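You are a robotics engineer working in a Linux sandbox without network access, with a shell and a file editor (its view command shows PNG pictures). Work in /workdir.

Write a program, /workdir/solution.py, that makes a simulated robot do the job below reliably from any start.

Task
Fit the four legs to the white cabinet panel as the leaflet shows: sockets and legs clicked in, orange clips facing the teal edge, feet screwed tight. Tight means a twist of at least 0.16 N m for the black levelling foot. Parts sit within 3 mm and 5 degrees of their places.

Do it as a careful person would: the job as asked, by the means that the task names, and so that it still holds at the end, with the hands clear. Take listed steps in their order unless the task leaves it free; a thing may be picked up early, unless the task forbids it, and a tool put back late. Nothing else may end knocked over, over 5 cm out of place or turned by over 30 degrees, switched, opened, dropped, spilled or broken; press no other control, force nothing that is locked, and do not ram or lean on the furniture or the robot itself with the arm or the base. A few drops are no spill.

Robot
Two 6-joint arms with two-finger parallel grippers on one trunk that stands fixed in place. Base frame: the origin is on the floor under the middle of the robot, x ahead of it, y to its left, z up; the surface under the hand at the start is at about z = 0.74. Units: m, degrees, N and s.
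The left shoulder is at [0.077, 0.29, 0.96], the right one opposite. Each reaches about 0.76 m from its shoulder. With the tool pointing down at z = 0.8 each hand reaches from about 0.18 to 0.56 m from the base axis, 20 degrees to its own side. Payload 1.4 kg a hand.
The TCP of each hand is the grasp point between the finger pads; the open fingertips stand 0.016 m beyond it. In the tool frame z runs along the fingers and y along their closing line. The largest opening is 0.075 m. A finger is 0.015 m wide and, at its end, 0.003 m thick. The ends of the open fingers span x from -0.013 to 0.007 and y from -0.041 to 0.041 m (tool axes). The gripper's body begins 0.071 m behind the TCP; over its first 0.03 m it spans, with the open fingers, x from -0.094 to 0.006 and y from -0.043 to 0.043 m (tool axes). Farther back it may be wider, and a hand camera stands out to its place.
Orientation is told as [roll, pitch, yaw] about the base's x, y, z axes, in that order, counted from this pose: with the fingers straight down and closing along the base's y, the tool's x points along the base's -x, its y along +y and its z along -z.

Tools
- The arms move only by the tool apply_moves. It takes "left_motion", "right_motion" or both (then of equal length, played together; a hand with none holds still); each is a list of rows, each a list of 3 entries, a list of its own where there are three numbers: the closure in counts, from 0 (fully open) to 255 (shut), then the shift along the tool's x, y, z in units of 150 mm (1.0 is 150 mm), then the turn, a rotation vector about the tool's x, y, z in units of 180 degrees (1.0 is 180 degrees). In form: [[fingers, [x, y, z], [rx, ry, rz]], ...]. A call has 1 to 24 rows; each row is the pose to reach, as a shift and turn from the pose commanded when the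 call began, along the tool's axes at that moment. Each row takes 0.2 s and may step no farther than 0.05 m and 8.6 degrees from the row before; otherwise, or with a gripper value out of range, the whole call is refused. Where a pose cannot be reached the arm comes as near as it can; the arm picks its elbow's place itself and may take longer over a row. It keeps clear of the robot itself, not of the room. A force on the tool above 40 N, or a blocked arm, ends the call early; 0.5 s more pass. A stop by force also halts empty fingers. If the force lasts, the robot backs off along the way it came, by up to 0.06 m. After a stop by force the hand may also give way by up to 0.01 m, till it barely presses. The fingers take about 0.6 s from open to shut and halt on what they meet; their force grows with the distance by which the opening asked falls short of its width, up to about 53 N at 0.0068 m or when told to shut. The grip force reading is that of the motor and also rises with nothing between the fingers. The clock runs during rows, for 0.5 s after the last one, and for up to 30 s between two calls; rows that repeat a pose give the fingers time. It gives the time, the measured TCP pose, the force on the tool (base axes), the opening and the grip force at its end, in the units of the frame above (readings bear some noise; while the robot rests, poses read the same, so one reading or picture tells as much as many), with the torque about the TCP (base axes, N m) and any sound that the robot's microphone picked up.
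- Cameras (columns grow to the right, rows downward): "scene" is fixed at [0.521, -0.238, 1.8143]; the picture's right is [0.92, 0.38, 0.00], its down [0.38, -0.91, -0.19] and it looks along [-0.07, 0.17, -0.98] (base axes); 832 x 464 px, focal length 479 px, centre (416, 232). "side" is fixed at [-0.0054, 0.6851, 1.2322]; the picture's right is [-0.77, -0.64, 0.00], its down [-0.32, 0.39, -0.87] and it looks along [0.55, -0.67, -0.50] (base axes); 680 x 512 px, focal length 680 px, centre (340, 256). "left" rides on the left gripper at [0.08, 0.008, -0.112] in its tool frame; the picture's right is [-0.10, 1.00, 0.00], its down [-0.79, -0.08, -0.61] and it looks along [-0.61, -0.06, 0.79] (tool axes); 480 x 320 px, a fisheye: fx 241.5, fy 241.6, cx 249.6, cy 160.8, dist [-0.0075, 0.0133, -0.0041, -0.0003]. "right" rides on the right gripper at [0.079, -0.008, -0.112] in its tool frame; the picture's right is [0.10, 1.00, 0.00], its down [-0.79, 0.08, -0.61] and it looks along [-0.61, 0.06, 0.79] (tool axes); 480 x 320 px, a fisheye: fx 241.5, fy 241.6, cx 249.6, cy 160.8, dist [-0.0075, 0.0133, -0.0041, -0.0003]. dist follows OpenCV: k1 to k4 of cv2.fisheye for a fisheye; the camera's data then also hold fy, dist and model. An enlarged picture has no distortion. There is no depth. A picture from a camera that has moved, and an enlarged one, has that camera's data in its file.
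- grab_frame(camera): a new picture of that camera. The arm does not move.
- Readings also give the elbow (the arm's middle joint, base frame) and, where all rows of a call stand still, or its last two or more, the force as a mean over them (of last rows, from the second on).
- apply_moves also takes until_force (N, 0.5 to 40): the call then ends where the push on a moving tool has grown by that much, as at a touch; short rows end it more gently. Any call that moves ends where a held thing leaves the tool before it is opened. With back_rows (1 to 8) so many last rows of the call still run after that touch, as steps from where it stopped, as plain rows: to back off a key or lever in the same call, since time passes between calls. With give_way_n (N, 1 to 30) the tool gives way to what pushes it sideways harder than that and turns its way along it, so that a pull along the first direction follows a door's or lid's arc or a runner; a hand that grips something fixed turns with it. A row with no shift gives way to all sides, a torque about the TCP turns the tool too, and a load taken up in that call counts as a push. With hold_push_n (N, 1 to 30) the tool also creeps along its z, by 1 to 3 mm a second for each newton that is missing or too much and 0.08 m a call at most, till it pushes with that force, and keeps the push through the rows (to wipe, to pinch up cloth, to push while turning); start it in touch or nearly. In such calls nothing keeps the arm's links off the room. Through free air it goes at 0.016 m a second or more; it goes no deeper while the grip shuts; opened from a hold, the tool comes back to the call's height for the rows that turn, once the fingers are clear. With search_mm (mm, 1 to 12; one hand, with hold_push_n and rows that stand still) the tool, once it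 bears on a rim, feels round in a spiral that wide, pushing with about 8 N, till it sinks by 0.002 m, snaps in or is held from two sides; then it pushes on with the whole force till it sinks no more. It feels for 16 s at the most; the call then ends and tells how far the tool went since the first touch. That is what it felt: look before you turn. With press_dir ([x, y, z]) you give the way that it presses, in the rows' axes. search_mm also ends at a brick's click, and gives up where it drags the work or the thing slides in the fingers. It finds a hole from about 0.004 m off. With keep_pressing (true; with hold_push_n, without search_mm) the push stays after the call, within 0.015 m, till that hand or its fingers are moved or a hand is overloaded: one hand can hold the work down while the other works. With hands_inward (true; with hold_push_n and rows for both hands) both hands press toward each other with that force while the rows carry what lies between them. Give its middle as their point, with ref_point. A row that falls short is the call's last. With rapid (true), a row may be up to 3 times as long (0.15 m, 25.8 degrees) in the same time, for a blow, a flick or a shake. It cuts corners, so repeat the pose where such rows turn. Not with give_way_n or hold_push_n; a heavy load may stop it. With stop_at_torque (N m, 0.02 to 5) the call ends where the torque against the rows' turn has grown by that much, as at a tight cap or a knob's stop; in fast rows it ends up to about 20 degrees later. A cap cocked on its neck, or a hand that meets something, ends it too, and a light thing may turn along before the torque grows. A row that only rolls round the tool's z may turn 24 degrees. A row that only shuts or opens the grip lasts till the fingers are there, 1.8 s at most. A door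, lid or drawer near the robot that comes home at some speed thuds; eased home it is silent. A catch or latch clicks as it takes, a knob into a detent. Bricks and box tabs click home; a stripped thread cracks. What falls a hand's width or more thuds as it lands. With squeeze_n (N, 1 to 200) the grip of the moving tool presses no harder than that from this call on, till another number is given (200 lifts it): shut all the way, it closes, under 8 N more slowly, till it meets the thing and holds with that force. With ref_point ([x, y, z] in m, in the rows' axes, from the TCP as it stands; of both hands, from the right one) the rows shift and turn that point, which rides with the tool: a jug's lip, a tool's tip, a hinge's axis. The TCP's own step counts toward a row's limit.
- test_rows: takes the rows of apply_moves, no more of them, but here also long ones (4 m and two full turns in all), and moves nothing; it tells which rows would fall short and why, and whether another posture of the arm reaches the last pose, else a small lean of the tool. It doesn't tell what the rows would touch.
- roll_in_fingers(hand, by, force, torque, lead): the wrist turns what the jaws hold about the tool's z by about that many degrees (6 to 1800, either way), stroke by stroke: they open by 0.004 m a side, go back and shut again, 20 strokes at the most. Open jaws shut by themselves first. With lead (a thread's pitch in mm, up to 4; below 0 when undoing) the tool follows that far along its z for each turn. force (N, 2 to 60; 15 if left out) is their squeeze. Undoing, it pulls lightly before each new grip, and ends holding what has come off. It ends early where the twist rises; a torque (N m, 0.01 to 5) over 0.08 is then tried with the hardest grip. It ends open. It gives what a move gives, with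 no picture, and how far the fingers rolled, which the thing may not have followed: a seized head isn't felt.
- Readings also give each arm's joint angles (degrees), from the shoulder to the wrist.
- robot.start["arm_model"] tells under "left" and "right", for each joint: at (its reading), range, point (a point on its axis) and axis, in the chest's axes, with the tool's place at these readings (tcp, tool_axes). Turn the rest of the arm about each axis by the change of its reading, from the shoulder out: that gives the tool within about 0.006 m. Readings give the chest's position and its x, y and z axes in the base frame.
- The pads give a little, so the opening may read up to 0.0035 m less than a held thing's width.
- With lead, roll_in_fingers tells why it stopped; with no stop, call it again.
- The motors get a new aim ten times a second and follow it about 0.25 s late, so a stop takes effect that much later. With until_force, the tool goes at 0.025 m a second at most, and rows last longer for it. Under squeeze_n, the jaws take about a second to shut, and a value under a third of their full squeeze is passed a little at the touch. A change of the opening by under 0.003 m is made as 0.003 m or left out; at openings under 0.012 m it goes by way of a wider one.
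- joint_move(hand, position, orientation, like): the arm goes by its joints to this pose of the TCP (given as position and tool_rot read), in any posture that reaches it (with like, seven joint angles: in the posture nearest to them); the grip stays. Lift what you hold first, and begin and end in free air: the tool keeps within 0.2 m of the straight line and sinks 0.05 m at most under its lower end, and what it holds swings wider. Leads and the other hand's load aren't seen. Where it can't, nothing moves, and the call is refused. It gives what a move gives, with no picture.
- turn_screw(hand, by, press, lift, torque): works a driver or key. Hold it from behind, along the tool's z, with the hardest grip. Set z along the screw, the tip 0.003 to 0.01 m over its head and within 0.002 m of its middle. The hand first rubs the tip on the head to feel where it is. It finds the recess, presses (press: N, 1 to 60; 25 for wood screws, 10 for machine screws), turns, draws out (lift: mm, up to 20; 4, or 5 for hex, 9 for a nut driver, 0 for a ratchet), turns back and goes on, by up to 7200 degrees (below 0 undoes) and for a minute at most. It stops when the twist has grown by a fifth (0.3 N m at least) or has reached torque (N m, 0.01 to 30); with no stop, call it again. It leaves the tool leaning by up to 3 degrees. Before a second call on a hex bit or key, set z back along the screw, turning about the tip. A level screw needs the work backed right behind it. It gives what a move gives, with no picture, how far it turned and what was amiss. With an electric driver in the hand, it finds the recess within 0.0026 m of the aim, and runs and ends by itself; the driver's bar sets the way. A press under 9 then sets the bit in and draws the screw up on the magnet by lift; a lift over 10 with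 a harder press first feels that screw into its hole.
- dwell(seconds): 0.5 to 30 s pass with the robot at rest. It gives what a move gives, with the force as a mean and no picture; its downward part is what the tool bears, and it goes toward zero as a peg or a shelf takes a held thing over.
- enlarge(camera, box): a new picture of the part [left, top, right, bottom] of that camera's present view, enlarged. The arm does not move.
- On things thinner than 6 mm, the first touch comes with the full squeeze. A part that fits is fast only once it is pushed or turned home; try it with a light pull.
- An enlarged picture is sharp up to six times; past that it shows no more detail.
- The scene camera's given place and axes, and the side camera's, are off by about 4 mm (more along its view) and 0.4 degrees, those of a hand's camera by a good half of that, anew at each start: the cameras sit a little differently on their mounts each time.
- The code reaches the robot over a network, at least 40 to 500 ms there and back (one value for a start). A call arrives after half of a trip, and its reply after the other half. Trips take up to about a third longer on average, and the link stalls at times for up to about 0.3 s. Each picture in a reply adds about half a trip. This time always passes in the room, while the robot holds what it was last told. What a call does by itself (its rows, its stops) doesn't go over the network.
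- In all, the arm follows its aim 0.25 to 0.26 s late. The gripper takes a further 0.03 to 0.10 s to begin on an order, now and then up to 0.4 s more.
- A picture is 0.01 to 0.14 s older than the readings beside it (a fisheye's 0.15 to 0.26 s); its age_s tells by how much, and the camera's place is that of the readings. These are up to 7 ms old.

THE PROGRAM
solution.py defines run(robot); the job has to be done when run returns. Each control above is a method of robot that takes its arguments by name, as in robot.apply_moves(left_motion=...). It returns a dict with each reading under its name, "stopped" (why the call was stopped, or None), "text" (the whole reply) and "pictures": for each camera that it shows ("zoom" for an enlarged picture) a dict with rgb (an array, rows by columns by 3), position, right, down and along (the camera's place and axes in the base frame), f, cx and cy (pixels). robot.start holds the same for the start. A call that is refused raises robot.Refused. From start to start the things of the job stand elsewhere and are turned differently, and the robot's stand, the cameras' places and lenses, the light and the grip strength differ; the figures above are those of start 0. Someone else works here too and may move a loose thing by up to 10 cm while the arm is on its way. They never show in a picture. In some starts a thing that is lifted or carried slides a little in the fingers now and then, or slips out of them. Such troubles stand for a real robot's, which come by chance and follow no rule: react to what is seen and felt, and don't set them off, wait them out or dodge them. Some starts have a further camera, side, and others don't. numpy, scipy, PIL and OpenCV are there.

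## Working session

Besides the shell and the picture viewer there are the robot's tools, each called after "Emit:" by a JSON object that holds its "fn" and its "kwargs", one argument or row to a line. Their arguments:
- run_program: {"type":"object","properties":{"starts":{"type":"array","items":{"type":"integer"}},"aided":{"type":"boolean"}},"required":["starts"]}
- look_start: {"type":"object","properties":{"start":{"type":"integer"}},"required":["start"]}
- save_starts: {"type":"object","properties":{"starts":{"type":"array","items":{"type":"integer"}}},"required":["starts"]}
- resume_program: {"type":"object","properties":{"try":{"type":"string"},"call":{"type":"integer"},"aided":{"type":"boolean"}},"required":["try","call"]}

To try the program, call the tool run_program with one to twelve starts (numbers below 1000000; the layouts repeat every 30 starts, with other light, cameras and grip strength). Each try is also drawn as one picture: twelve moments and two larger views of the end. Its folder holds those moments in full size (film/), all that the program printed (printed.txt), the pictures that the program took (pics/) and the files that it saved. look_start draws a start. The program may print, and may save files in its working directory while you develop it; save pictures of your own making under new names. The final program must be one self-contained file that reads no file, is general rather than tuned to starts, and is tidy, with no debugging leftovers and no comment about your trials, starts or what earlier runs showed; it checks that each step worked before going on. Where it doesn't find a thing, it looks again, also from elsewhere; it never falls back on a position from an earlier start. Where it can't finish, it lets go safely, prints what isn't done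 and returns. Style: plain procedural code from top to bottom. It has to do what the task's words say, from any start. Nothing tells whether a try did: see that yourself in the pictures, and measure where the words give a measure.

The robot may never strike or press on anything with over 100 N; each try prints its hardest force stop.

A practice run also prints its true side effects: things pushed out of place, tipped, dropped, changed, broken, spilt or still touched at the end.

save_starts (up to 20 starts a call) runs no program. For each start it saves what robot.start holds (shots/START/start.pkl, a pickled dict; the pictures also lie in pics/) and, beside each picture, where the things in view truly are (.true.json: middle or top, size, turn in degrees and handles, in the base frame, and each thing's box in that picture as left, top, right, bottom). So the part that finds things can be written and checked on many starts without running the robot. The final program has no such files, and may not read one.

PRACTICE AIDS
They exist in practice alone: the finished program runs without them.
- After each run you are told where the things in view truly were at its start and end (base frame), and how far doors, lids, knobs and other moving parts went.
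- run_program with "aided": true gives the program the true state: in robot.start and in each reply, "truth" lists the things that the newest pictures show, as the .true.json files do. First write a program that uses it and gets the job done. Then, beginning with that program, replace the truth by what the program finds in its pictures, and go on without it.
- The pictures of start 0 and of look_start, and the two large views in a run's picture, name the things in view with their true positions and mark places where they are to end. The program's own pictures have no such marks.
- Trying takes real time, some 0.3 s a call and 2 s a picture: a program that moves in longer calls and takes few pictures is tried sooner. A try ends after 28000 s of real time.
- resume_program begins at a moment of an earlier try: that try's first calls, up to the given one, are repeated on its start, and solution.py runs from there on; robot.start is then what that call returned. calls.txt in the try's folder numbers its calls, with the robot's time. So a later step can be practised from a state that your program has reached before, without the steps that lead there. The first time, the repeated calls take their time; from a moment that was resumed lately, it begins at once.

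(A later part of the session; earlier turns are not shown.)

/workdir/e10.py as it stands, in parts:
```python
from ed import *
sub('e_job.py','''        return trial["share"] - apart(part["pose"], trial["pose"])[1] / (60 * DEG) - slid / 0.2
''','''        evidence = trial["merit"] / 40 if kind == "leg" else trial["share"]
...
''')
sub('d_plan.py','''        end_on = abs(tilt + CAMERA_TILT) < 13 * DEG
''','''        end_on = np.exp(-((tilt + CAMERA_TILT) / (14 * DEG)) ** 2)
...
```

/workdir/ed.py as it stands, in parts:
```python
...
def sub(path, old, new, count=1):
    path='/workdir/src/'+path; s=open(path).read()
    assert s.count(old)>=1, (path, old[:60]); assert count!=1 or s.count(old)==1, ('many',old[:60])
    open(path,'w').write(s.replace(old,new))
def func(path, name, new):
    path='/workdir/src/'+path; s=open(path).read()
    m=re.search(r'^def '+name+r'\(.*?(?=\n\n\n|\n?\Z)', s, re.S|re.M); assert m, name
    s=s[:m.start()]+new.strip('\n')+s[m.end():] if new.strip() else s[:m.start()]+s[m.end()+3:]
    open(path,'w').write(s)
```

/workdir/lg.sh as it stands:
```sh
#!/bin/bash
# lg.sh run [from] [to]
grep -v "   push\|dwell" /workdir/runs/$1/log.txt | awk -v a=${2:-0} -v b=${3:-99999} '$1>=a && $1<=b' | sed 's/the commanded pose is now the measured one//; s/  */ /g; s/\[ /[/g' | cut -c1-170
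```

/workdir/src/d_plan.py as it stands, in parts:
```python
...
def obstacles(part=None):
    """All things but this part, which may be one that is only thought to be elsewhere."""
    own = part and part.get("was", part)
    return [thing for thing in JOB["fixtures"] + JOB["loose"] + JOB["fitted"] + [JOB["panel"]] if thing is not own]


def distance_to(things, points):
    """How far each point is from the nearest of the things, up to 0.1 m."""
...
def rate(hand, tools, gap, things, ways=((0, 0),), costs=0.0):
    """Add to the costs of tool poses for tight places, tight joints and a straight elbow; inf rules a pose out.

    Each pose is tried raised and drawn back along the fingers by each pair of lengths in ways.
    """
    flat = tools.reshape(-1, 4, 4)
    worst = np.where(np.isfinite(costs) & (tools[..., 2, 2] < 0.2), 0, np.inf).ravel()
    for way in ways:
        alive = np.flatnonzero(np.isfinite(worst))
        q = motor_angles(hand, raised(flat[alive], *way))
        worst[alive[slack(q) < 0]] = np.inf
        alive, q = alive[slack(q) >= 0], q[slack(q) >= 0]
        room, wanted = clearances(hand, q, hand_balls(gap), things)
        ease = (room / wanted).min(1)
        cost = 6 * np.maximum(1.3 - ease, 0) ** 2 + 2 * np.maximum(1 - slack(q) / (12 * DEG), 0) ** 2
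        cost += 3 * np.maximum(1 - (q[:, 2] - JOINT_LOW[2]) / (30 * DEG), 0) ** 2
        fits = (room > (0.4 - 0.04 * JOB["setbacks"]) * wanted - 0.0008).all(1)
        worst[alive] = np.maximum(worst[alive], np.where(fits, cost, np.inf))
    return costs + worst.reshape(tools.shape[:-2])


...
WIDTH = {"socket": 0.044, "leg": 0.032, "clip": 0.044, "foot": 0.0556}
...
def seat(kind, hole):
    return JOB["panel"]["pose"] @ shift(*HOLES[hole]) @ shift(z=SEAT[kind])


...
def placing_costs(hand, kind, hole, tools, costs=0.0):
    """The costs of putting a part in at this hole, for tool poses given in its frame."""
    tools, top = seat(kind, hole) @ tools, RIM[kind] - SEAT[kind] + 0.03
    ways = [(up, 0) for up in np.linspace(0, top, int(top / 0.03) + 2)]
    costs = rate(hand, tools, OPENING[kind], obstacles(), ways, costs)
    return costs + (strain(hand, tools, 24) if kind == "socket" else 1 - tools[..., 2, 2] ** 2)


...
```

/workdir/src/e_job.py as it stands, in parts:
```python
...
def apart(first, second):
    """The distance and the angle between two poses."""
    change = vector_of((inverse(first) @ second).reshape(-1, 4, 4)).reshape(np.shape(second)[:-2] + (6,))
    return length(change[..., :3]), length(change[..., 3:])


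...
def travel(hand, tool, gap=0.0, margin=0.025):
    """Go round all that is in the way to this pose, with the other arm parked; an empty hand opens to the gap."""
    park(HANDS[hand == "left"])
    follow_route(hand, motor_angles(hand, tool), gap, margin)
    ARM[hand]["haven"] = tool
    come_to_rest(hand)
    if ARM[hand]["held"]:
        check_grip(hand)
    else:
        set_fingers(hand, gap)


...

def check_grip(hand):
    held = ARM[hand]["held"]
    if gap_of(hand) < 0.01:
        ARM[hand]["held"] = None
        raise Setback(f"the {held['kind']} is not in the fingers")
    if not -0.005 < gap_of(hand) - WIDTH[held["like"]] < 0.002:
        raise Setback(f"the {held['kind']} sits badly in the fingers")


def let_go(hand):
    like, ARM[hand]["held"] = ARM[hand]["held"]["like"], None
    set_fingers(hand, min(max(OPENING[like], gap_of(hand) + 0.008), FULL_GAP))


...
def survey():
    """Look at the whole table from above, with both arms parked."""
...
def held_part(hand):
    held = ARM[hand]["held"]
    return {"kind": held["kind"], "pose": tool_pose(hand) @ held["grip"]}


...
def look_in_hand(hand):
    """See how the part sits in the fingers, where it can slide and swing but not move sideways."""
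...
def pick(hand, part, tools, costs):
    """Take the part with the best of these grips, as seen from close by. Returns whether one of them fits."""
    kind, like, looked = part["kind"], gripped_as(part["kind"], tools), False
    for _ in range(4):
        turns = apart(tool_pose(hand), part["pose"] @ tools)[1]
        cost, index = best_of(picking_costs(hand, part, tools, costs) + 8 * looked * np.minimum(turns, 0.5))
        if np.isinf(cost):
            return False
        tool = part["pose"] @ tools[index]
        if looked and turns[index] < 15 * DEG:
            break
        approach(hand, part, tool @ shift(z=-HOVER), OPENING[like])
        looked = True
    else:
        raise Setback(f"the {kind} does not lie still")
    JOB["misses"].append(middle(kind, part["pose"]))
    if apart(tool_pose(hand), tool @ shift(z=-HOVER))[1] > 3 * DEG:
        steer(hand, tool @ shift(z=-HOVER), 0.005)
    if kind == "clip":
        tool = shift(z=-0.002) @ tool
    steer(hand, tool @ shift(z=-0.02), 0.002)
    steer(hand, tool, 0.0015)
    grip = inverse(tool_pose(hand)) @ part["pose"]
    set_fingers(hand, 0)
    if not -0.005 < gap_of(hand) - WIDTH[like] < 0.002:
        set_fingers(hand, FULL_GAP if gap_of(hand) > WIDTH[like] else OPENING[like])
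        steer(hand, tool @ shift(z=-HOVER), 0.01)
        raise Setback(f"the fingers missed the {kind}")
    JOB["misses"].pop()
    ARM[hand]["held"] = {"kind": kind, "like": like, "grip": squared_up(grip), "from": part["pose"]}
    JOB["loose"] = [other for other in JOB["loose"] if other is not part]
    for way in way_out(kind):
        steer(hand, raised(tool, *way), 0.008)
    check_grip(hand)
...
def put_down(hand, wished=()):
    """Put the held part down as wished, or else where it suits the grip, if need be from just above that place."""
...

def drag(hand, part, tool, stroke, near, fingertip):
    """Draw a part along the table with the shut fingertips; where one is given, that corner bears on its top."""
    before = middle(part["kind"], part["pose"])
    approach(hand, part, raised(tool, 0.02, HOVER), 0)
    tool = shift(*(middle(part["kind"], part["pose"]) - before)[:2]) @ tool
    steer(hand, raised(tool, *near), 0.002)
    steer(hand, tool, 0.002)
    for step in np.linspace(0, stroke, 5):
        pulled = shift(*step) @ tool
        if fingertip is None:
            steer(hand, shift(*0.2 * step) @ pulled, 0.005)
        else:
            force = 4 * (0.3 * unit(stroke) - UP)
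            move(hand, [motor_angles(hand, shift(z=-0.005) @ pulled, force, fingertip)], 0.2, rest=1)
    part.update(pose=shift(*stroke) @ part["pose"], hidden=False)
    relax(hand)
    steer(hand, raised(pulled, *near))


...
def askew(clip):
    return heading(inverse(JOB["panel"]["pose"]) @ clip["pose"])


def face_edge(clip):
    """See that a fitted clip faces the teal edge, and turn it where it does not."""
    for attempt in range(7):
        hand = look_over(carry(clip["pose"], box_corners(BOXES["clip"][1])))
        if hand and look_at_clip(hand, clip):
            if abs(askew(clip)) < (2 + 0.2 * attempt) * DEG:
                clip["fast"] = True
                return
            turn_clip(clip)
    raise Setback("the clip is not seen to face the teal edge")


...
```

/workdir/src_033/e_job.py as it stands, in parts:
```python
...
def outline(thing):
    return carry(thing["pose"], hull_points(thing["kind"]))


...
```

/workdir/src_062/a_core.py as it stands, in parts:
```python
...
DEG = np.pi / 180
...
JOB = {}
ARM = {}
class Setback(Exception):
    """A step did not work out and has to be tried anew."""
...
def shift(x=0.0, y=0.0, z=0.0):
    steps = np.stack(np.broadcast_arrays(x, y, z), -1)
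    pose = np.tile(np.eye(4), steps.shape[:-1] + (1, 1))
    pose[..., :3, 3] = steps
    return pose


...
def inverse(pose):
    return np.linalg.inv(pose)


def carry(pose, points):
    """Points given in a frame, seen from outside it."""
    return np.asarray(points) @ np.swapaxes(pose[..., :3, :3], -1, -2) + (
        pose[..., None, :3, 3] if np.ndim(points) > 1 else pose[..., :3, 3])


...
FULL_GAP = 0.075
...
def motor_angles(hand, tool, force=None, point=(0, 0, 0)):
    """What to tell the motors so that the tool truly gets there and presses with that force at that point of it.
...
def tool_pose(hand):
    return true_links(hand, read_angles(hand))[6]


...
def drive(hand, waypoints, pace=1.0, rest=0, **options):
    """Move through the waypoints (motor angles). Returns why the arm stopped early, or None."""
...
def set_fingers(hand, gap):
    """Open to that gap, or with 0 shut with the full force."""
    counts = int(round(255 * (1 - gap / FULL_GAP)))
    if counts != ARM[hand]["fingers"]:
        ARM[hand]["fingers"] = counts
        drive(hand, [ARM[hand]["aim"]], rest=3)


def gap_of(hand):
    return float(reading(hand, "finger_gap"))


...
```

View /workdir/v/a.png

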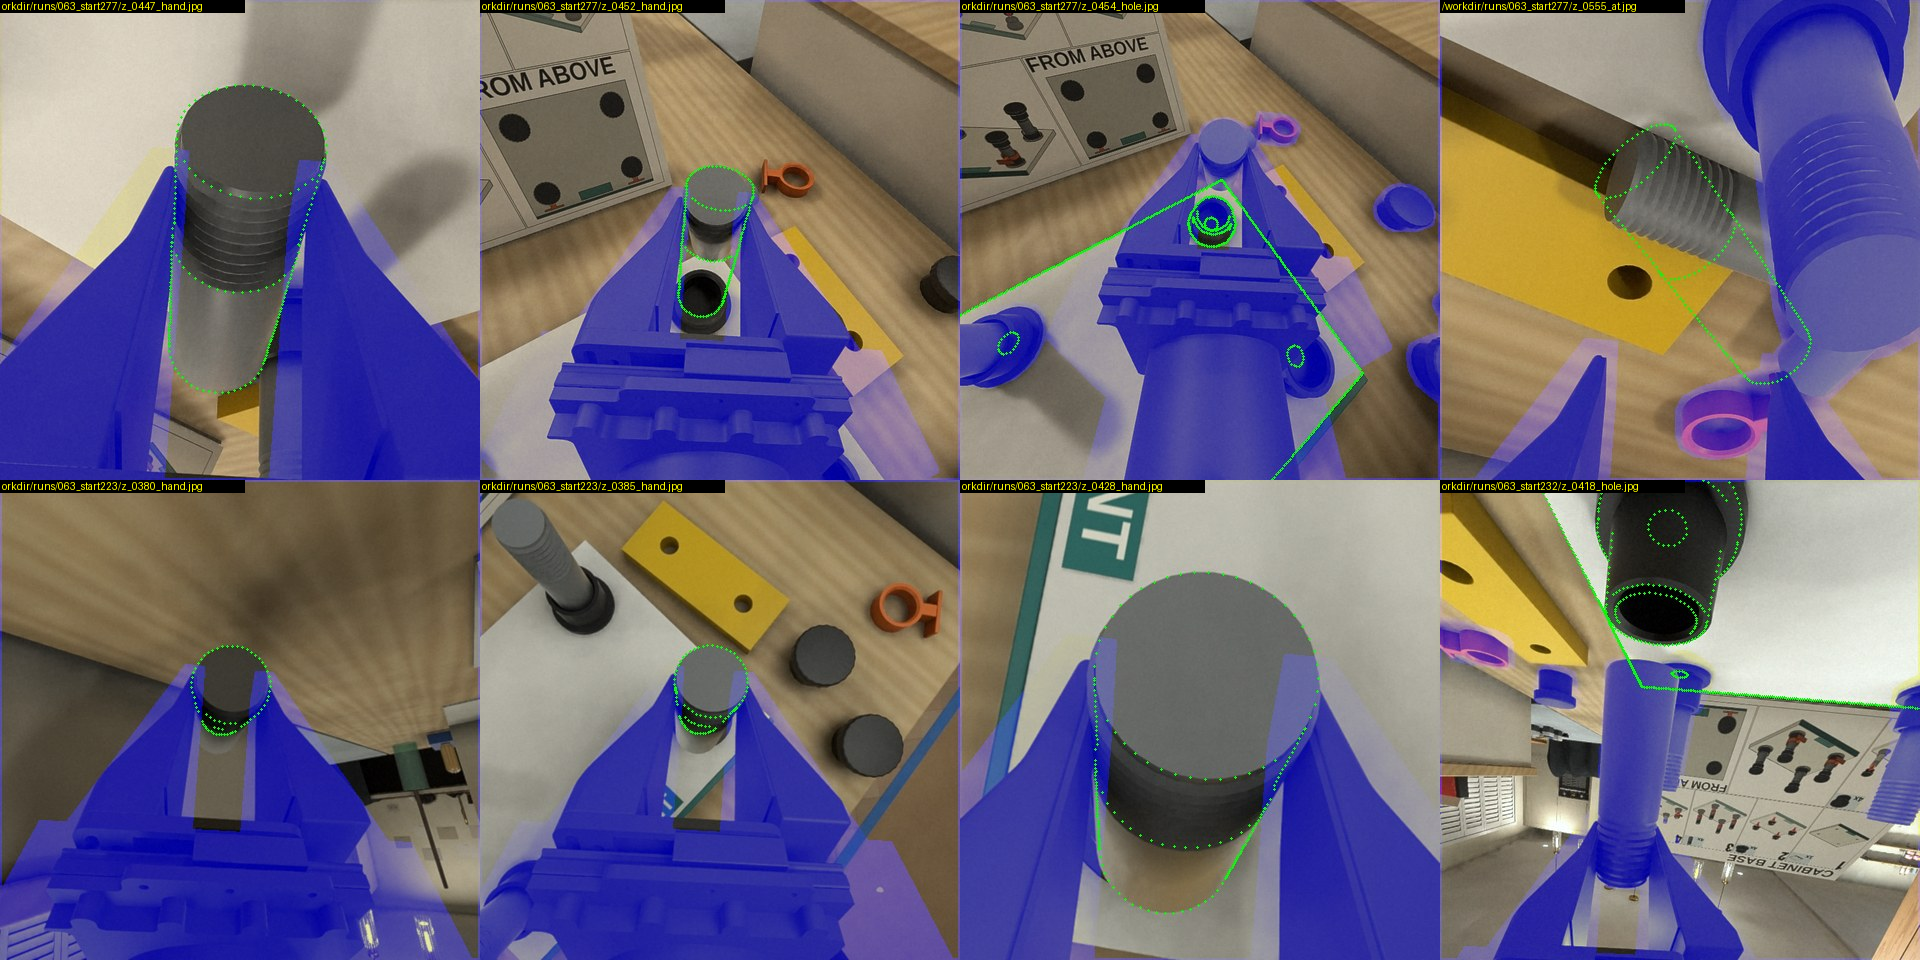

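```bash
cd /workdir; python - <<'EOF'
from ed import *
func('e_job.py','check_grip','''def check_grip(hand):
    if gap_of(hand) < 0.01:
        held, ARM[hand]["held"] = ARM[hand]["held"], None
        raise Setback(f"the {held['kind']} is not in the fingers")


def sits_well(hand, like):
    """Whether the fingers are as far apart as on a well gripped part of that kind."""
    return -0.005 < gap_of(hand) - WIDTH[like] < 0.002
''')
sub('e_job.py','''    if not -0.005 < gap_of(hand) - WIDTH[like] < 0.002:
        set_fingers(hand, FULL_GAP''','''    if not sits_well(hand, like):
        set_fingers(hand, FULL_GAP''')
sub('e_job.py','''        if np.isinf(cost):
            break
        travel(hand, shift(z=top + 0.03) @ seat(kind, hole) @ tools[index])
        look_in_hand(hand)
        tool = turns[index] @ inverse(held["grip"])
        swing = apart(tool, tools[index])[1]
        if swing > 25 * DEG or swing > 2 * DEG and np.isinf(placing_costs(hand, kind, hole, tool[None])[0]):
            continue
''','''        if np.isinf(cost) or not sits_well(hand, kind):
            break
        travel(hand, shift(z=top + 0.03) @ seat(kind, hole) @ tools[index])
        look_in_hand(hand)
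        tool = turns[index] @ inverse(held["grip"])
        swing = apart(tool, tools[index])[1]
        cramped = swing > 2 * DEG and np.isinf(placing_costs(hand, kind, hole, tool[None])[0])
        if swing > 25 * DEG or cramped or not sits_well(hand, kind):
            continue
''')
sub('e_job.py','''def drag(hand, part, tool''','''def set_loose(hand):
    """With no better way to be rid of a part, lower it straight down as far as there is room, and let go."""
    drops, things = shift(z=-np.arange(0.005, 0.4, 0.005)), obstacles()
    tools, room = drops @ tool_pose(hand), distance_to(things, carry(drops, outline(held_part(hand)))).min(1)
    count = np.argmax(np.isinf(rate(hand, tools, gap_of(hand), things)) | (room < 0.003))
    if count:
        drive(hand, motor_angles(hand, tools[:count]), rest=2)
    let_go(hand)


def drag(hand, part, tool''')
sub('e_job.py','''        if ARM[hand]["held"]:
            put_down(hand)
    survey()''','''        held = ARM[hand]["held"]
        if held:
            held["tries"] = held.get("tries", 0) + 1
            (put_down if held["tries"] < 4 else set_loose)(hand)
    survey()''')
sub('e_job.py','''            if abs(askew(clip)) < (2 + 0.2 * attempt) * DEG:''','''            if abs(askew(clip)) < min(2.2 + 0.2 * (attempt + JOB["setbacks"]), 3.8) * DEG:''')
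sub('d_plan.py','''    """Add to the costs of tool poses for tight places, tight joints and a straight elbow; inf rules a pose out.

    Each pose is tried raised and drawn back along the fingers by each pair of lengths in ways.''','''    """Add to the costs of tool poses for tight places, tight joints, a straight elbow and a wrist bent square.

    Each pose is tried raised and drawn back along the fingers by each pair of lengths in ways; inf rules it out.''')
sub('d_plan.py','''        fits = (room > (0.4''','''        cost += np.maximum(np.abs(q[:, 4]) / (20 * DEG) - 3, 0) ** 2
        fits = (room > (0.4''')
EOF
awk 'length>120{print FILENAME": "FNR": "length}' src/[a-y]_*.py
F=$(ls runs/063_start224/state_*.pkl | tail -1); echo $F
./mk.sh "DEV.update(resume='/workdir/$F')
def script():
    JOB['setbacks'] = 0
    real = askew
    for hole, wish in ((3, 25), (2, -40), (3, -8), (2, 7)):
        clip = [p for p in JOB['fitted'] if p['kind'] == 'clip' and p['hole'] == hole][0]
        log('OFF', hole, wish); globals()['askew'] = lambda c: real(c) - wish * DEG
        try: turn_clip(clip)
        except Setback as e: log('setback', e)
        globals()['askew'] = real; log('BACK')
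        persist(face_edge, clip)
DEV['script'] = script"
```

```text
runs/063_start224/state_1323.pkl
2340 solution.py
```

Emit:
{"fn": "resume_program", "kwargs": {
  "try": "063_start224",
  "call": 1323,
  "aided": true
}}

```text
start 224: the program ran to its end; ended at 2856 s after 243 calls; force stops 0; side effects: none; picture: runs/066_start224/film.png
truly, at the start (base frame, m): white cabinet panel middle [0.474, 0.056, 0.749], turned 1.0 degrees; orange plinth clip middle [0.759, 0.355, 0.748], turned -58.0 degrees; orange plinth clip middle [0.687, -0.269, 0.748], turned 11.0 degrees; black leg socket middle [0.577, 0.316, 0.76], turned -75.0 degrees; grey cabinet leg middle [0.46, 0.4, 0.756], turned -79.0 degrees; black levelling foot middle [0.386, 0.251, 0.757], turned 93.0 degrees; black leg socket middle [0.314, -0.218, 0.76], turned 110.0 degrees; grey cabinet leg middle [0.334, -0.116, 0.756], turned -58.0 degrees; black levelling foot middle [0.396, -0.226, 0.757], turned 90.0 degrees; black leg socket middle [0.487, 0.315, 0.76], turned -90.0 degrees; grey cabinet leg middle [0.304, 0.344, 0.756], turned 47.0 degrees; black levelling foot middle [0.373, 0.338, 0.757], turned -82.0 degrees; black leg socket middle [0.477, -0.118, 0.76], turned 72.0 degrees; grey cabinet leg middle [0.591, -0.298, 0.756], turned -126.0 degrees; black levelling foot middle [0.324, -0.317, 0.757], turned -168.0 degrees; socket rack middle [0.535, -0.197, 0.748], turned -90.0 degrees
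truly, at the end (base frame, m): white cabinet panel middle [0.472, 0.061, 0.749], turned 0.0 degrees; orange plinth clip middle [0.366, -0.02, 0.794], turned -1.0 degrees; orange plinth clip middle [0.577, -0.022, 0.794], turned 0.0 degrees; black leg socket middle [0.368, 0.14, 0.766], turned -81.0 degrees; grey cabinet leg middle [0.367, -0.01, 0.813], turned -152.0 degrees; black levelling foot middle [0.578, 0.138, 0.859], turned 62.0 degrees; black leg socket middle [0.367, -0.01, 0.766], turned 61.0 degrees; grey cabinet leg middle [0.577, -0.012, 0.813], turned -161.0 degrees; black levelling foot middle [0.577, -0.012, 0.859], turned 177.0 degrees; black leg socket middle [0.578, 0.138, 0.766], turned -112.0 degrees; grey cabinet leg middle [0.578, 0.138, 0.813], turned 105.0 degrees; black levelling foot middle [0.368, 0.14, 0.859], turned 71.0 degrees; black leg socket middle [0.577, -0.012, 0.766], turned 126.0 degrees; grey cabinet leg middle [0.368, 0.14, 0.813], turned -145.0 degrees; black levelling foot middle [0.367, -0.01, 0.859], turned 163.0 degrees; socket rack middle [0.535, -0.197, 0.748], turned -90.0 degrees
```

```bash
cd /workdir; ./lg.sh $(ls runs | tail -1) | grep -v STEP
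```

```text
1323 OFF 3 25
1340 BACK
1351 survey panel [469.9 68.4] -90.6 off [-2.2 4.4 0. ]
1355 at_clip panel 1.00 46 clip 0.98 86 askew 22.9 [0.6 0.6 26.3] err[-0.3 1.9 -1.7] tilt 1/0 head 0.3
1377 at_clip panel 1.00 64 clip 0.97 76 askew -13.5 [-1.2 0.1 28. ] err[-0.5 0.1 -0.2] tilt 0/0 head -0.0
1396 at_clip panel 0.98 129 clip 1.00 79 askew 0.2 [-1.1 0.6 27.6] err[-0.1 -0.4 -0.4] tilt 0/0 head -0.3
1396 OFF 2 -40
1418 BACK
1430 survey panel [469.9 68.4] -90.6 off [-2.2 4.4 0. ]
1433 at_clip panel 0.99 133 clip 0.97 70 askew -41.9 [-0.8 -0. 27.3] err[-0.9 2.4 -0.3] tilt 0/0 head 0.8
1449 at_clip panel 0.98 133 clip 0.99 75 askew -7.9 [-1. 0.4 27.7] err[-0. 1.4 -0.2] tilt 1/0 head 0.6
1462 at_clip panel 0.99 135 clip 0.97 60 askew -2.1 [-0.5 0.6 28.2] err[0.2 0.5 0.3] tilt 0/0 head -0.7
1462 OFF 3 -8
1481 BACK
1493 survey panel [469.9 68.4] -90.6 off [-2.2 4.4 0. ]
1496 at_clip panel 1.00 112 clip 0.93 67 askew -22.0 [-0.6 0.8 27.9] err[0.4 0.2 -0. ] tilt 0/0 head 0.5
1520 at_clip panel 1.00 58 clip 0.86 102 askew -0.0 [0.9 -0.1 27.5] err[-2.2 1.3 -0.9] tilt 1/0 head -0.5
1520 OFF 2 7
1529 BACK
1541 survey panel [469.9 68.4] -90.6 off [-2.1 4.4 0. ]
1544 at_clip panel 0.99 102 clip 0.99 87 askew 5.8 [-0.9 -0.8 27.1] err[-0.4 2.6 -0.9] tilt 0/0 head -0.6
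1561 at_clip panel 1.00 40 clip 0.93 48 askew -1.0 [0.4 -0.6 28.1] err[-2.9 2.4 -0.2] tilt 0/0 head -0.7
1566 at_clip panel 1.00 87 clip 0.87 112 askew -0.7 [-0.7 -0.1 25.9] err[-0.7 1.7 -2.1] tilt 1/0 head -0.3
1566 END t 3013
```

```bash
cd /workdir && ./mk.sh final && wc solution.py && cat mk.sh && awk 'length>120' solution.py | wc -l && python -c "import ast;ast.parse(open('solution.py').read())"
```

```text
2152 solution.py
  2152  13139 102691 solution.py
#!/bin/bash
# mk.sh [python lines]: dev build;  mk.sh final: plain build
cd /workdir
if [ "$1" = final ]; then cat src/[a-y]_*.py > solution.py; else cat src/[a-z]_*.py > solution.py; echo "$1" >> solution.py; fi
python -c "import ast;ast.parse(open('solution.py').read())" && wc -l solution.py
0
```

```bash
cd /workdir && cat src/e_job.py | sed -n 1,420p
```

```text
# ---------------------------------------------------------------- moving about

PARK = {"left": np.array([80, -10, 105, 80, 0, 0]) * DEG, "right": np.array([-80, -10, 105, 80, 0, 0]) * DEG}


def apart(first, second):
    """The distance and the angle between two poses."""
    change = vector_of((inverse(first) @ second).reshape(-1, 4, 4)).reshape(np.shape(second)[:-2] + (6,))
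    return length(change[..., :3]), length(change[..., 3:])


def follow_route(hand, goal, gap, margin):
    arm = ARM[hand]
    arm["haven"] = None
    if not arm["held"] and gap < gap_of(hand):
        set_fingers(hand, gap)
    for share in (1, 0.6, 0.3):
        way = route(hand, read_angles(hand), goal, gap_of(hand), arm["held"], margin * share)
        if way:
            move(hand, way, share * (0.7 if arm["held"] else 1), rest=2)
            return
    raise Setback(f"no clear way for the {hand} arm")


def park(hand):
    if np.abs(read_angles(hand) - PARK[hand]).max() > 0.1:
        follow_route(hand, PARK[hand], FULL_GAP, 0.04)
        joint_move(hand, PARK[hand])


def come_to_rest(hand):
    for _ in range(5):
        before = read_pose(hand)
        ask("dwell", seconds=0.5)
        if apart(before, read_pose(hand))[0] < 0.001:
            return


def travel(hand, tool, gap=0.0, margin=0.025):
    """Go round all that is in the way to this pose, with the other arm parked; an empty hand opens to the gap."""
    park(HANDS[hand == "left"])
    follow_route(hand, motor_angles(hand, tool), gap, margin)
    ARM[hand]["haven"] = tool
    come_to_rest(hand)
    if ARM[hand]["held"]:
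        check_grip(hand)
    else:
        set_fingers(hand, gap)


def straight(start, goal):
    """Poses along a straight line, without its start."""
    change = vector_of(inverse(start) @ goal)
    count = int(max(length(change[:3]) / 0.012, length(change[3:]) / (4 * DEG))) + 1
    return np.array([start @ pose_of(change * share) for share in np.arange(1, count + 1) / count])


def eased(start, waypoints):
    """The same way in joint space, in small steps that begin and end gently, so that the soft arm does not swing."""
    points = np.vstack([start, waypoints])
    along = np.append(0, np.cumsum(np.abs(np.diff(points, axis=0)).max(1) + 1e-9))
    count = max(int(along[-1] / (1.8 * DEG)) + 1, len(waypoints), 4)
    stops = along[-1] * (1 - np.cos(np.linspace(0, np.pi, count + 1)[1:])) / 2
    return np.stack([np.interp(stops, along, angles) for angles in points.T], 1)


def nudge(hand, tool):
    """Go straight to a pose near by, aiming past it by the joints' friction. Returns how far off the tool ends."""
    q, wanted = read_angles(hand), motor_angles(hand, straight(tool_pose(hand), tool))
    if slack(wanted).min() < -2 * DEG:
        raise Setback(f"the {hand} arm does not reach there")
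    lag = np.clip(ARM[hand]["aim"] - q, -1.2 * DEG, 1.2 * DEG)
    lead = np.clip(lag + 3 * (wanted - q), np.minimum(lag, -FRICTION), np.maximum(lag, FRICTION))
    move(hand, eased(ARM[hand]["aim"], wanted + lead), rest=1)
    return tool_pose(hand)[:3, 3] - tool[:3, 3]


def steer(hand, tool, tolerance=0.01):
    """Go straight to a pose near by, and correct till the tool is that near, or in the end almost."""
    for allowance in (0, 0, 0, 0.001, 0.002, 0.003, 0.005, 0.006):
        if length(nudge(hand, tool)) < tolerance + allowance:
            return
    raise Setback(f"the {hand} hand is held up")


def pushing(hand, tool, forces, point=(0, 0, 0)):
    """Motor angles that keep the tool in this pose while the downward push of that point runs through these values."""
    steps = np.concatenate([np.linspace(low, high, int(abs(high - low) / 3) + 2)[1:]
                            for low, high in zip(forces, forces[1:])])
    return np.array([motor_angles(hand, tool, -force * UP, point) for force in steps])


def relax(hand):
    """Take the push off the tool where it is."""
    drive(hand, [read_angles(hand)], pace=0.7, rest=1)


def check_grip(hand):
    if gap_of(hand) < 0.01:
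        held, ARM[hand]["held"] = ARM[hand]["held"], None
        raise Setback(f"the {held['kind']} is not in the fingers")


def sits_well(hand, like):
    """Whether the fingers are as far apart as on a well gripped part of that kind."""
    return -0.005 < gap_of(hand) - WIDTH[like] < 0.002


def let_go(hand):
    like, ARM[hand]["held"] = ARM[hand]["held"]["like"], None
    set_fingers(hand, min(max(OPENING[like], gap_of(hand) + 0.008), FULL_GAP))


# ---------------------------------------------------------------- looking

MARKS = np.concatenate([top_corners("panel"), HOLES])


def screens():
    """The things behind which loose parts cannot be made out."""
    return JOB["fitted"] + [thing for thing in JOB["fixtures"] if thing["kind"] in ("leaflet", "beam")]


def survey():
    """Look at the whole table from above, with both arms parked."""
    for hand in HANDS:
        park(hand)
    whole = scene_view()
    find_panel(whole)
    JOB["fixtures"] = find_fixtures(whole)
    view = sharp_scene(whole)
    hide(view, JOB["fitted"])
    panel = fit(view, "panel", JOB["panel"]["pose"], (0.005, 0.005, 0.01, 0.003, 0.003, 0.05),
                (0.003, 0.002, 0.001, 0.001))["pose"]
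    if not JOB["scene_lift"]:
        JOB["scene_lift"] = PANEL_TOP - panel[2, 3]
        view["pose"] = shift(z=JOB["scene_lift"]) @ view["pose"]
    move_panel(panel)
    JOB["fixtures"] += find_trunk(view)
    JOB["scene_eye"] = view["pose"][:3, 3]
    hidden = [part for part in JOB["loose"] if part.get("hidden")]
    JOB["loose"] = hidden + parts_in(view, screens() + hidden)


def viewpoints(hand, points, count):
    """Tool poses, as unlike each other as can be, from which the hand's camera takes in these points."""
    chance, trials = JOB["chance"], 12000
    centre = np.maximum(points.mean(0), (0.27, -1, 0))
    places = centre + chance.uniform((-0.2, -0.35, 0.17), (0.08, 0.35, 0.27), (trials, 3))
    tools = shift(*places.T) @ pointing(chance.uniform(-np.pi, np.pi, trials), chance.uniform(-35, 55, trials) * DEG)
    pixels = fisheye_pixels(hand, tools, points)
    tools = tools[((pixels > (85, 20)) & (pixels < (415, 230))).all((1, 2)) & (places[:, 0] > 0.27)]
    tools = tools[slack(motor_angles(hand, tools)) > 8 * DEG]
    q = motor_angles(hand, tools)
    room = clearances(hand, q, hand_balls(0), obstacles())[0]
    free = clearances(hand, q, hand_balls(0), [])[0]
    roomy = (room >= np.minimum(free, 0.05)).all(1) & (free.min(1) > 0.02)
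    tools, q = tools[roomy], q[roomy]
    if not len(q):
        return []
    chosen = [np.argmin(length(q - np.median(q, 0)))]
    while len(chosen) < count:
        chosen.append(np.argmax(length(q[:, None] - q[chosen]).min(1)))
    return tools[chosen]


def solve_errors(hand, sights):
    """Find the arm's errors that best explain how the panel was seen. Returns each sight's miss, in rad."""
    q, on_camera, seen = map(np.array, zip(*sights))

    def misses(shares):
        errors = shares * ERROR_SPREAD
        cameras = true_links(hand, q, errors)[:, 6] @ ARM[hand]["camera"] @ pose_of(errors[18:]) @ on_camera
        return np.append((unit(carry(inverse(cameras) @ JOB["panel"]["pose"], MARKS)) - seen) / 0.002, shares)

    result = least_squares(misses, ARM[hand]["errors"] / ERROR_SPREAD, loss="soft_l1", f_scale=2)
    ARM[hand]["errors"] = result.x * ERROR_SPREAD
    return 0.002 * np.sqrt((result.fun[:-len(ERROR_SPREAD)].reshape(len(q), -1) ** 2).mean(1))


def calibrate(hand):
    """Look at the panel from many sides, to learn how the arm differs from its readings."""
    sights, misses = [], []
    ARM[hand]["errors"] = np.zeros(len(ERROR_SPREAD))
    corners = carry(JOB["panel"]["pose"], top_corners("panel"))
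    for tool in viewpoints(hand, corners, 10):
        travel(hand, tool, margin=0.05)
        view, pose = hand_view(hand, corners, 25), JOB["panel"]["pose"]
        hide(view, [])
        if len(sights) < 3:
            pose = rough_match(view, "panel", pose, 0.07)[0]
        panel = fit(view, "panel", pose, (0.02, 0.02, 0.02, 0.08, 0.08, 0.08),
                    (0.03, 0.03, 0.02, 0.015, 0.01, 0.006, 0.004, 0.002, 0.001, 0.001))
        if panel["share"] > 0.7:
            rays = unit(carry(inverse(view["pose"]) @ panel["pose"], MARKS))
            sights.append((read_angles(hand), view["on_camera"], rays))
            misses = solve_errors(hand, sights)
    sights = [sight for sight, miss in zip(sights, misses) if miss < 0.004]
    if len(sights) < 8 or solve_errors(hand, sights).max() > 0.004:
        raise Setback(f"the {hand} hand's pictures of the panel do not agree")
    ARM[hand]["known"] = True


def look_at(hand, part):
    """Find a loose part anew with the hand's camera. On the panel, its glossy sides mirror the white and show less."""
    kind, centre = part["kind"], middle(part["kind"], part["pose"])
    view = hand_view(hand, outline(part), 30)
    hide(view, [other for other in JOB["loose"] + JOB["fitted"] if other is not part])
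    seen = match(view, kind, centre, 0.014, [part["pose"]])
    faint = support(centre)[1] == "panel" and seen["share"] > 0.4 and seen["outline"] > 100
    if not is_seen(seen) and not faint and (seen["share"] < 0.7 or seen["outline"] < 25):
        JOB["misses"].append(centre)
        part["hidden"] = False
        raise Setback(f"the {kind} is not where it was")
    part["pose"] = seen["pose"]


def held_part(hand):
    held = ARM[hand]["held"]
    return {"kind": held["kind"], "pose": tool_pose(hand) @ held["grip"]}


def view_in_hand(hand, points):
    view = hand_view(hand, points, 25)
    view["plain"] = False
    hide(view, [])
    return view


def look_in_hand(hand):
    """See how the part sits in the fingers, where it can slide and swing but not move sideways."""
    part, tool = held_part(hand), tool_pose(hand)
    kind, grip = part["kind"], ARM[hand]["held"]["grip"]
    spread = np.array([0.004, 0.001, 0.004, 0.02, 0.04, 0.1 if kind == "clip" else 0.02])
    slides = shift([0, -0.007, 0.007, 0, 0], 0, [0, 0, 0, -0.007, 0.007])[:, None]

    def fits(view, guesses):
        return [fit(view, kind, guess, spread, (0.004, 0.003, 0.002, 0.002, 0.001, 0.001), tool[:3, :3])
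                for guess in guesses.reshape(-1, 4, 4)]

    def likelihood(trial):
        slid = length(middle(kind, trial["pose"]) - middle(kind, part["pose"]))
        evidence = trial["merit"] / 40 if kind == "leg" else trial["share"]
        return evidence - apart(part["pose"], trial["pose"])[1] / (60 * DEG) - slid / 0.2

    view = view_in_hand(hand, outline(part))
    seen = max(fits(view, tool @ slides @ spin("y", np.arange(-24, 25, 6) * DEG) @ grip), key=likelihood)
    if kind == "leg" and seen["share"] < 0.95:
        # A leg that slips swings down and may hang from its very end.
        swings = tool @ slides[:, None] @ spin("y", np.arange(0, 360, 10) * DEG) @ shift(z=[[-0.09], [-0.105]])
        wide = view_in_hand(hand, swings[0, 0, :, :3, 3])
        swung = max(fits(wide, swings), key=lambda trial: trial["merit"])
        if swung["share"] > 0.8 and swung["merit"] > max(seen["merit"], fits(wide, seen["pose"])[0]["merit"]) + 12:
            view, seen = wide, swung
    if seen["share"] > 0.55 and seen["outline"] > 25:
        pose, spread = seen["pose"], spread * (1, 1, 1, 1, 2.5, 1)
        if kind == "foot" and apart(part["pose"], pose)[1] < 7 * DEG:
            # The wide rim hides the rest of a foot, so that a slight swing cannot be told from none.
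            pose, spread[3:] = turned_like(kind, pose, part["pose"]), 0.003
        seen = fit(view, kind, pose, spread, (0.002, 0.001, 0.001), tool[:3, :3])
        ARM[hand]["held"]["grip"] = inverse(tool) @ seen["pose"]


def stack_at(hole):
    return [part for part in JOB["fitted"] if part["hole"] == hole]


def look_at_panel(hand, hole):
    """A picture of a hole and what stands in it, and how far the panel is off as this arm sees it from here.

    Where the hand hides the edges round the hole, a wider picture is taken.
    """
    panel = JOB["panel"]["pose"]
    for radius in (0.09, 0.22):
        marks = np.vstack([circle(radius, 0, 8), 0.13 * UP * bool(stack_at(hole))])
        view = hand_view(hand, carry(panel, HOLES[hole] + marks))
        view["plain"] = False
        if ARM[hand]["held"]:
            view["hidden"].append(project(view, outline(held_part(hand))))
        hide(view, JOB["loose"] + JOB["fitted"])
        seen = fit(view, "panel", panel, (0.005, 0.005, 0.002, 0.015, 0.015, 0.03),
                   (0.01, 0.007, 0.005, 0.003, 0.002, 0.001))
        if seen["outline"] > 20:
            break
    if (1 - seen["share"]) * seen["outline"] > 4 + 0.2 * seen["outline"]:
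        raise Setback("the panel is not where it was")
    return view, seen["pose"] @ inverse(panel)


def see_fitted(view, part, poses, spread):
    """The best fit of a fitted part from these guesses. One that is missing before it is fast is struck off."""
    hide(view, [other for other in JOB["loose"] + JOB["fitted"]
                if other.get("hole") != part["hole"] or other["kind"] != part["kind"] and top_of(other) > top_of(part)])
    seen = max((fit(view, part["kind"], pose, spread, (0.006, 0.004, 0.003, 0.002, 0.001, 0.001)) for pose in poses),
               key=lambda trial: trial["merit"])
    aside = carry(inverse(poses[0]), middle(part["kind"], seen["pose"]))[:2]
    if seen["outline"] > (45 if part["fast"] else 20) and seen["share"] < 0.55 or length(aside) > 0.007:
        part["doubts"] += 1
        if part["doubts"] > 1 and not part["fast"]:
            JOB["fitted"] = [other for other in JOB["fitted"] if other is not part]
        raise Setback(f"the {part['kind']} does not stand in its place")
    return seen


def top_of(part):
    return SEAT[part["kind"]] + HEIGHT[part["kind"]]


def look_at_hole(hand, hole):
    """How far the panel is off as this arm sees it from here, and how far the hole or the top of what stands in it."""
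    view, change = look_at_panel(hand, hole)
    point = carry(JOB["panel"]["pose"], HOLES[hole])
    found = carry(change, point)
    if stack_at(hole):
        part = max(stack_at(hole), key=top_of)
        spread = (0.001, 0.001, 0.001, 0.02, 0.02, 0.01) if part["fast"] else (0.002, 0.002, 0.006, 0.05, 0.05, 0.01)
        seen = see_fitted(view, part, [change @ part["pose"]], spread)["pose"]
        point, found = (carry(pose, HEIGHT[part["kind"]] * UP) for pose in (part["pose"], seen))
    return change, shift(*found) @ spin("z", heading(change)) @ shift(*-point)


def look_at_clip(hand, clip):
    """See which way a fitted clip faces. Returns whether it showed well enough."""
    view, change = look_at_panel(hand, clip["hole"])
    guesses = change @ clip["pose"] @ spin("z", np.arange(0, 360, 12) * DEG)
    seen = see_fitted(view, clip, guesses, (0.001, 0.001, 0.003, 0.02, 0.02, 0.2))
    if seen["outline"] < 60 or seen["share"] < 0.7:
        return False
    clip["pose"] = clip["pose"] @ spin("z", heading(inverse(guesses[0]) @ seen["pose"]))
    return True


def look_over(points, hands=HANDS):
    """Take a hand to where its camera best sees these points. Returns which hand, or None."""
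    options = []
    for hand in hands:
        for tool in viewpoints(hand, points, 16):
            eye = carry(tool, ARM[hand]["camera"][:3, 3])
            options.append((in_sight(eye, points).mean() - length(eye - points.mean(0)), hand, tool))
    if not options:
        return None
    _, hand, tool = max(options, key=lambda option: option[0])
    travel(hand, tool, margin=0.04)
    return hand


def search(kind):
    """Look over the table with the hands' cameras, first where the scene camera is blind, till such a part is found."""
    patch = np.stack(np.meshgrid(*[np.linspace(-0.08, 0.08, 5)] * 2, 0.0), -1).reshape(-1, 3)
    points = np.stack(np.meshgrid(np.arange(0.15, 0.81, 0.02), np.arange(-0.6, 0.6, 0.02), TABLE + 0.02), -1)
    points = points.reshape(-1, 3)[on_table(points.reshape(-1, 3), 0.01)]
    points = points[[not any(covers(thing, point) for thing in obstacles()) for point in points]]
    blind = ~in_sight(JOB["scene_eye"], points - (0.02, 0, 0)) | ~in_sight(JOB["scene_eye"], points + (0.02, 0, 0))
    needs = 1.0 + 5 * blind + JOB["chance"].uniform(0, JOB["setbacks"], len(points))
    near = np.abs(points[:, None] - points).max(-1) < 0.085
    while needs.sum() > 30:
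        index = np.argmax(near @ needs)
        needs[near[index]] = 0
        hand = look_over(points[near[index]])
        if hand:
            view = hand_view(hand, points[index] + 1.5 * patch)
            found = [dict(part, hidden=True) for part in parts_in(view, screens() + JOB["loose"])
                     if part["kind"] == kind and part["share"] > 0.78]
            JOB["loose"] += found
            if found:
                return


# ---------------------------------------------------------------- handling loose parts

def approach(hand, part, tool, gap):
    """Go to this pose near a loose part and find the part anew; if it is hidden from there, look on the way."""
    points = outline(part)
    hidden = in_sight(carry(tool, ARM[hand]["camera"][:3, 3]), points + 0.012 * UP).mean() < 0.6
    if hidden and look_over(points, [hand]):
        look_at(hand, part)
    travel(hand, tool, gap)
    if not hidden:
        look_at(hand, part)


def squared_up(grip):
    """A part's pose in the tool frame once the closing fingers have laid its axis midway between them."""
    x, y, z = grip[:3, 2]
    grip = (spin("x", np.arcsin(y) * np.sign(z)) if abs(z) > 0.7 else spin("z", -np.arcsin(y) * np.sign(x))) @ grip
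    return shift(y=-grip[1, 3]) @ grip


def pick(hand, part, tools, costs):
    """Take the part with the best of these grips, as seen from close by. Returns whether one of them fits."""
    kind, like, looked = part["kind"], gripped_as(part["kind"], tools), False
    for _ in range(4):
        turns = apart(tool_pose(hand), part["pose"] @ tools)[1]
        cost, index = best_of(picking_costs(hand, part, tools, costs) + 8 * looked * np.minimum(turns, 0.5))
        if np.isinf(cost):
            return False
        tool = part["pose"] @ tools[index]
        if looked and turns[index] < 15 * DEG:
            break
        approach(hand, part, tool @ shift(z=-HOVER), OPENING[like])
        looked = True
    else:
        raise Setback(f"the {kind} does not lie still")
    JOB["misses"].append(middle(kind, part["pose"]))
    if apart(tool_pose(hand), tool @ shift(z=-HOVER))[1] > 3 * DEG:
        steer(hand, tool @ shift(z=-HOVER), 0.005)
    if kind == "clip":
        tool = shift(z=-0.002) @ tool
    steer(hand, tool @ shift(z=-0.02), 0.002)
    steer(hand, tool, 0.0015)
    grip = inverse(tool_pose(hand)) @ part["pose"]
    set_fingers(hand, 0)
    if not sits_well(hand, like):
        set_fingers(hand, FULL_GAP if gap_of(hand) > WIDTH[like] else OPENING[like])
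        steer(hand, tool @ shift(z=-HOVER), 0.01)
        raise Setback(f"the fingers missed the {kind}")
    JOB["misses"].pop()
    ARM[hand]["held"] = {"kind": kind, "like": like, "grip": squared_up(grip), "from": part["pose"]}
```

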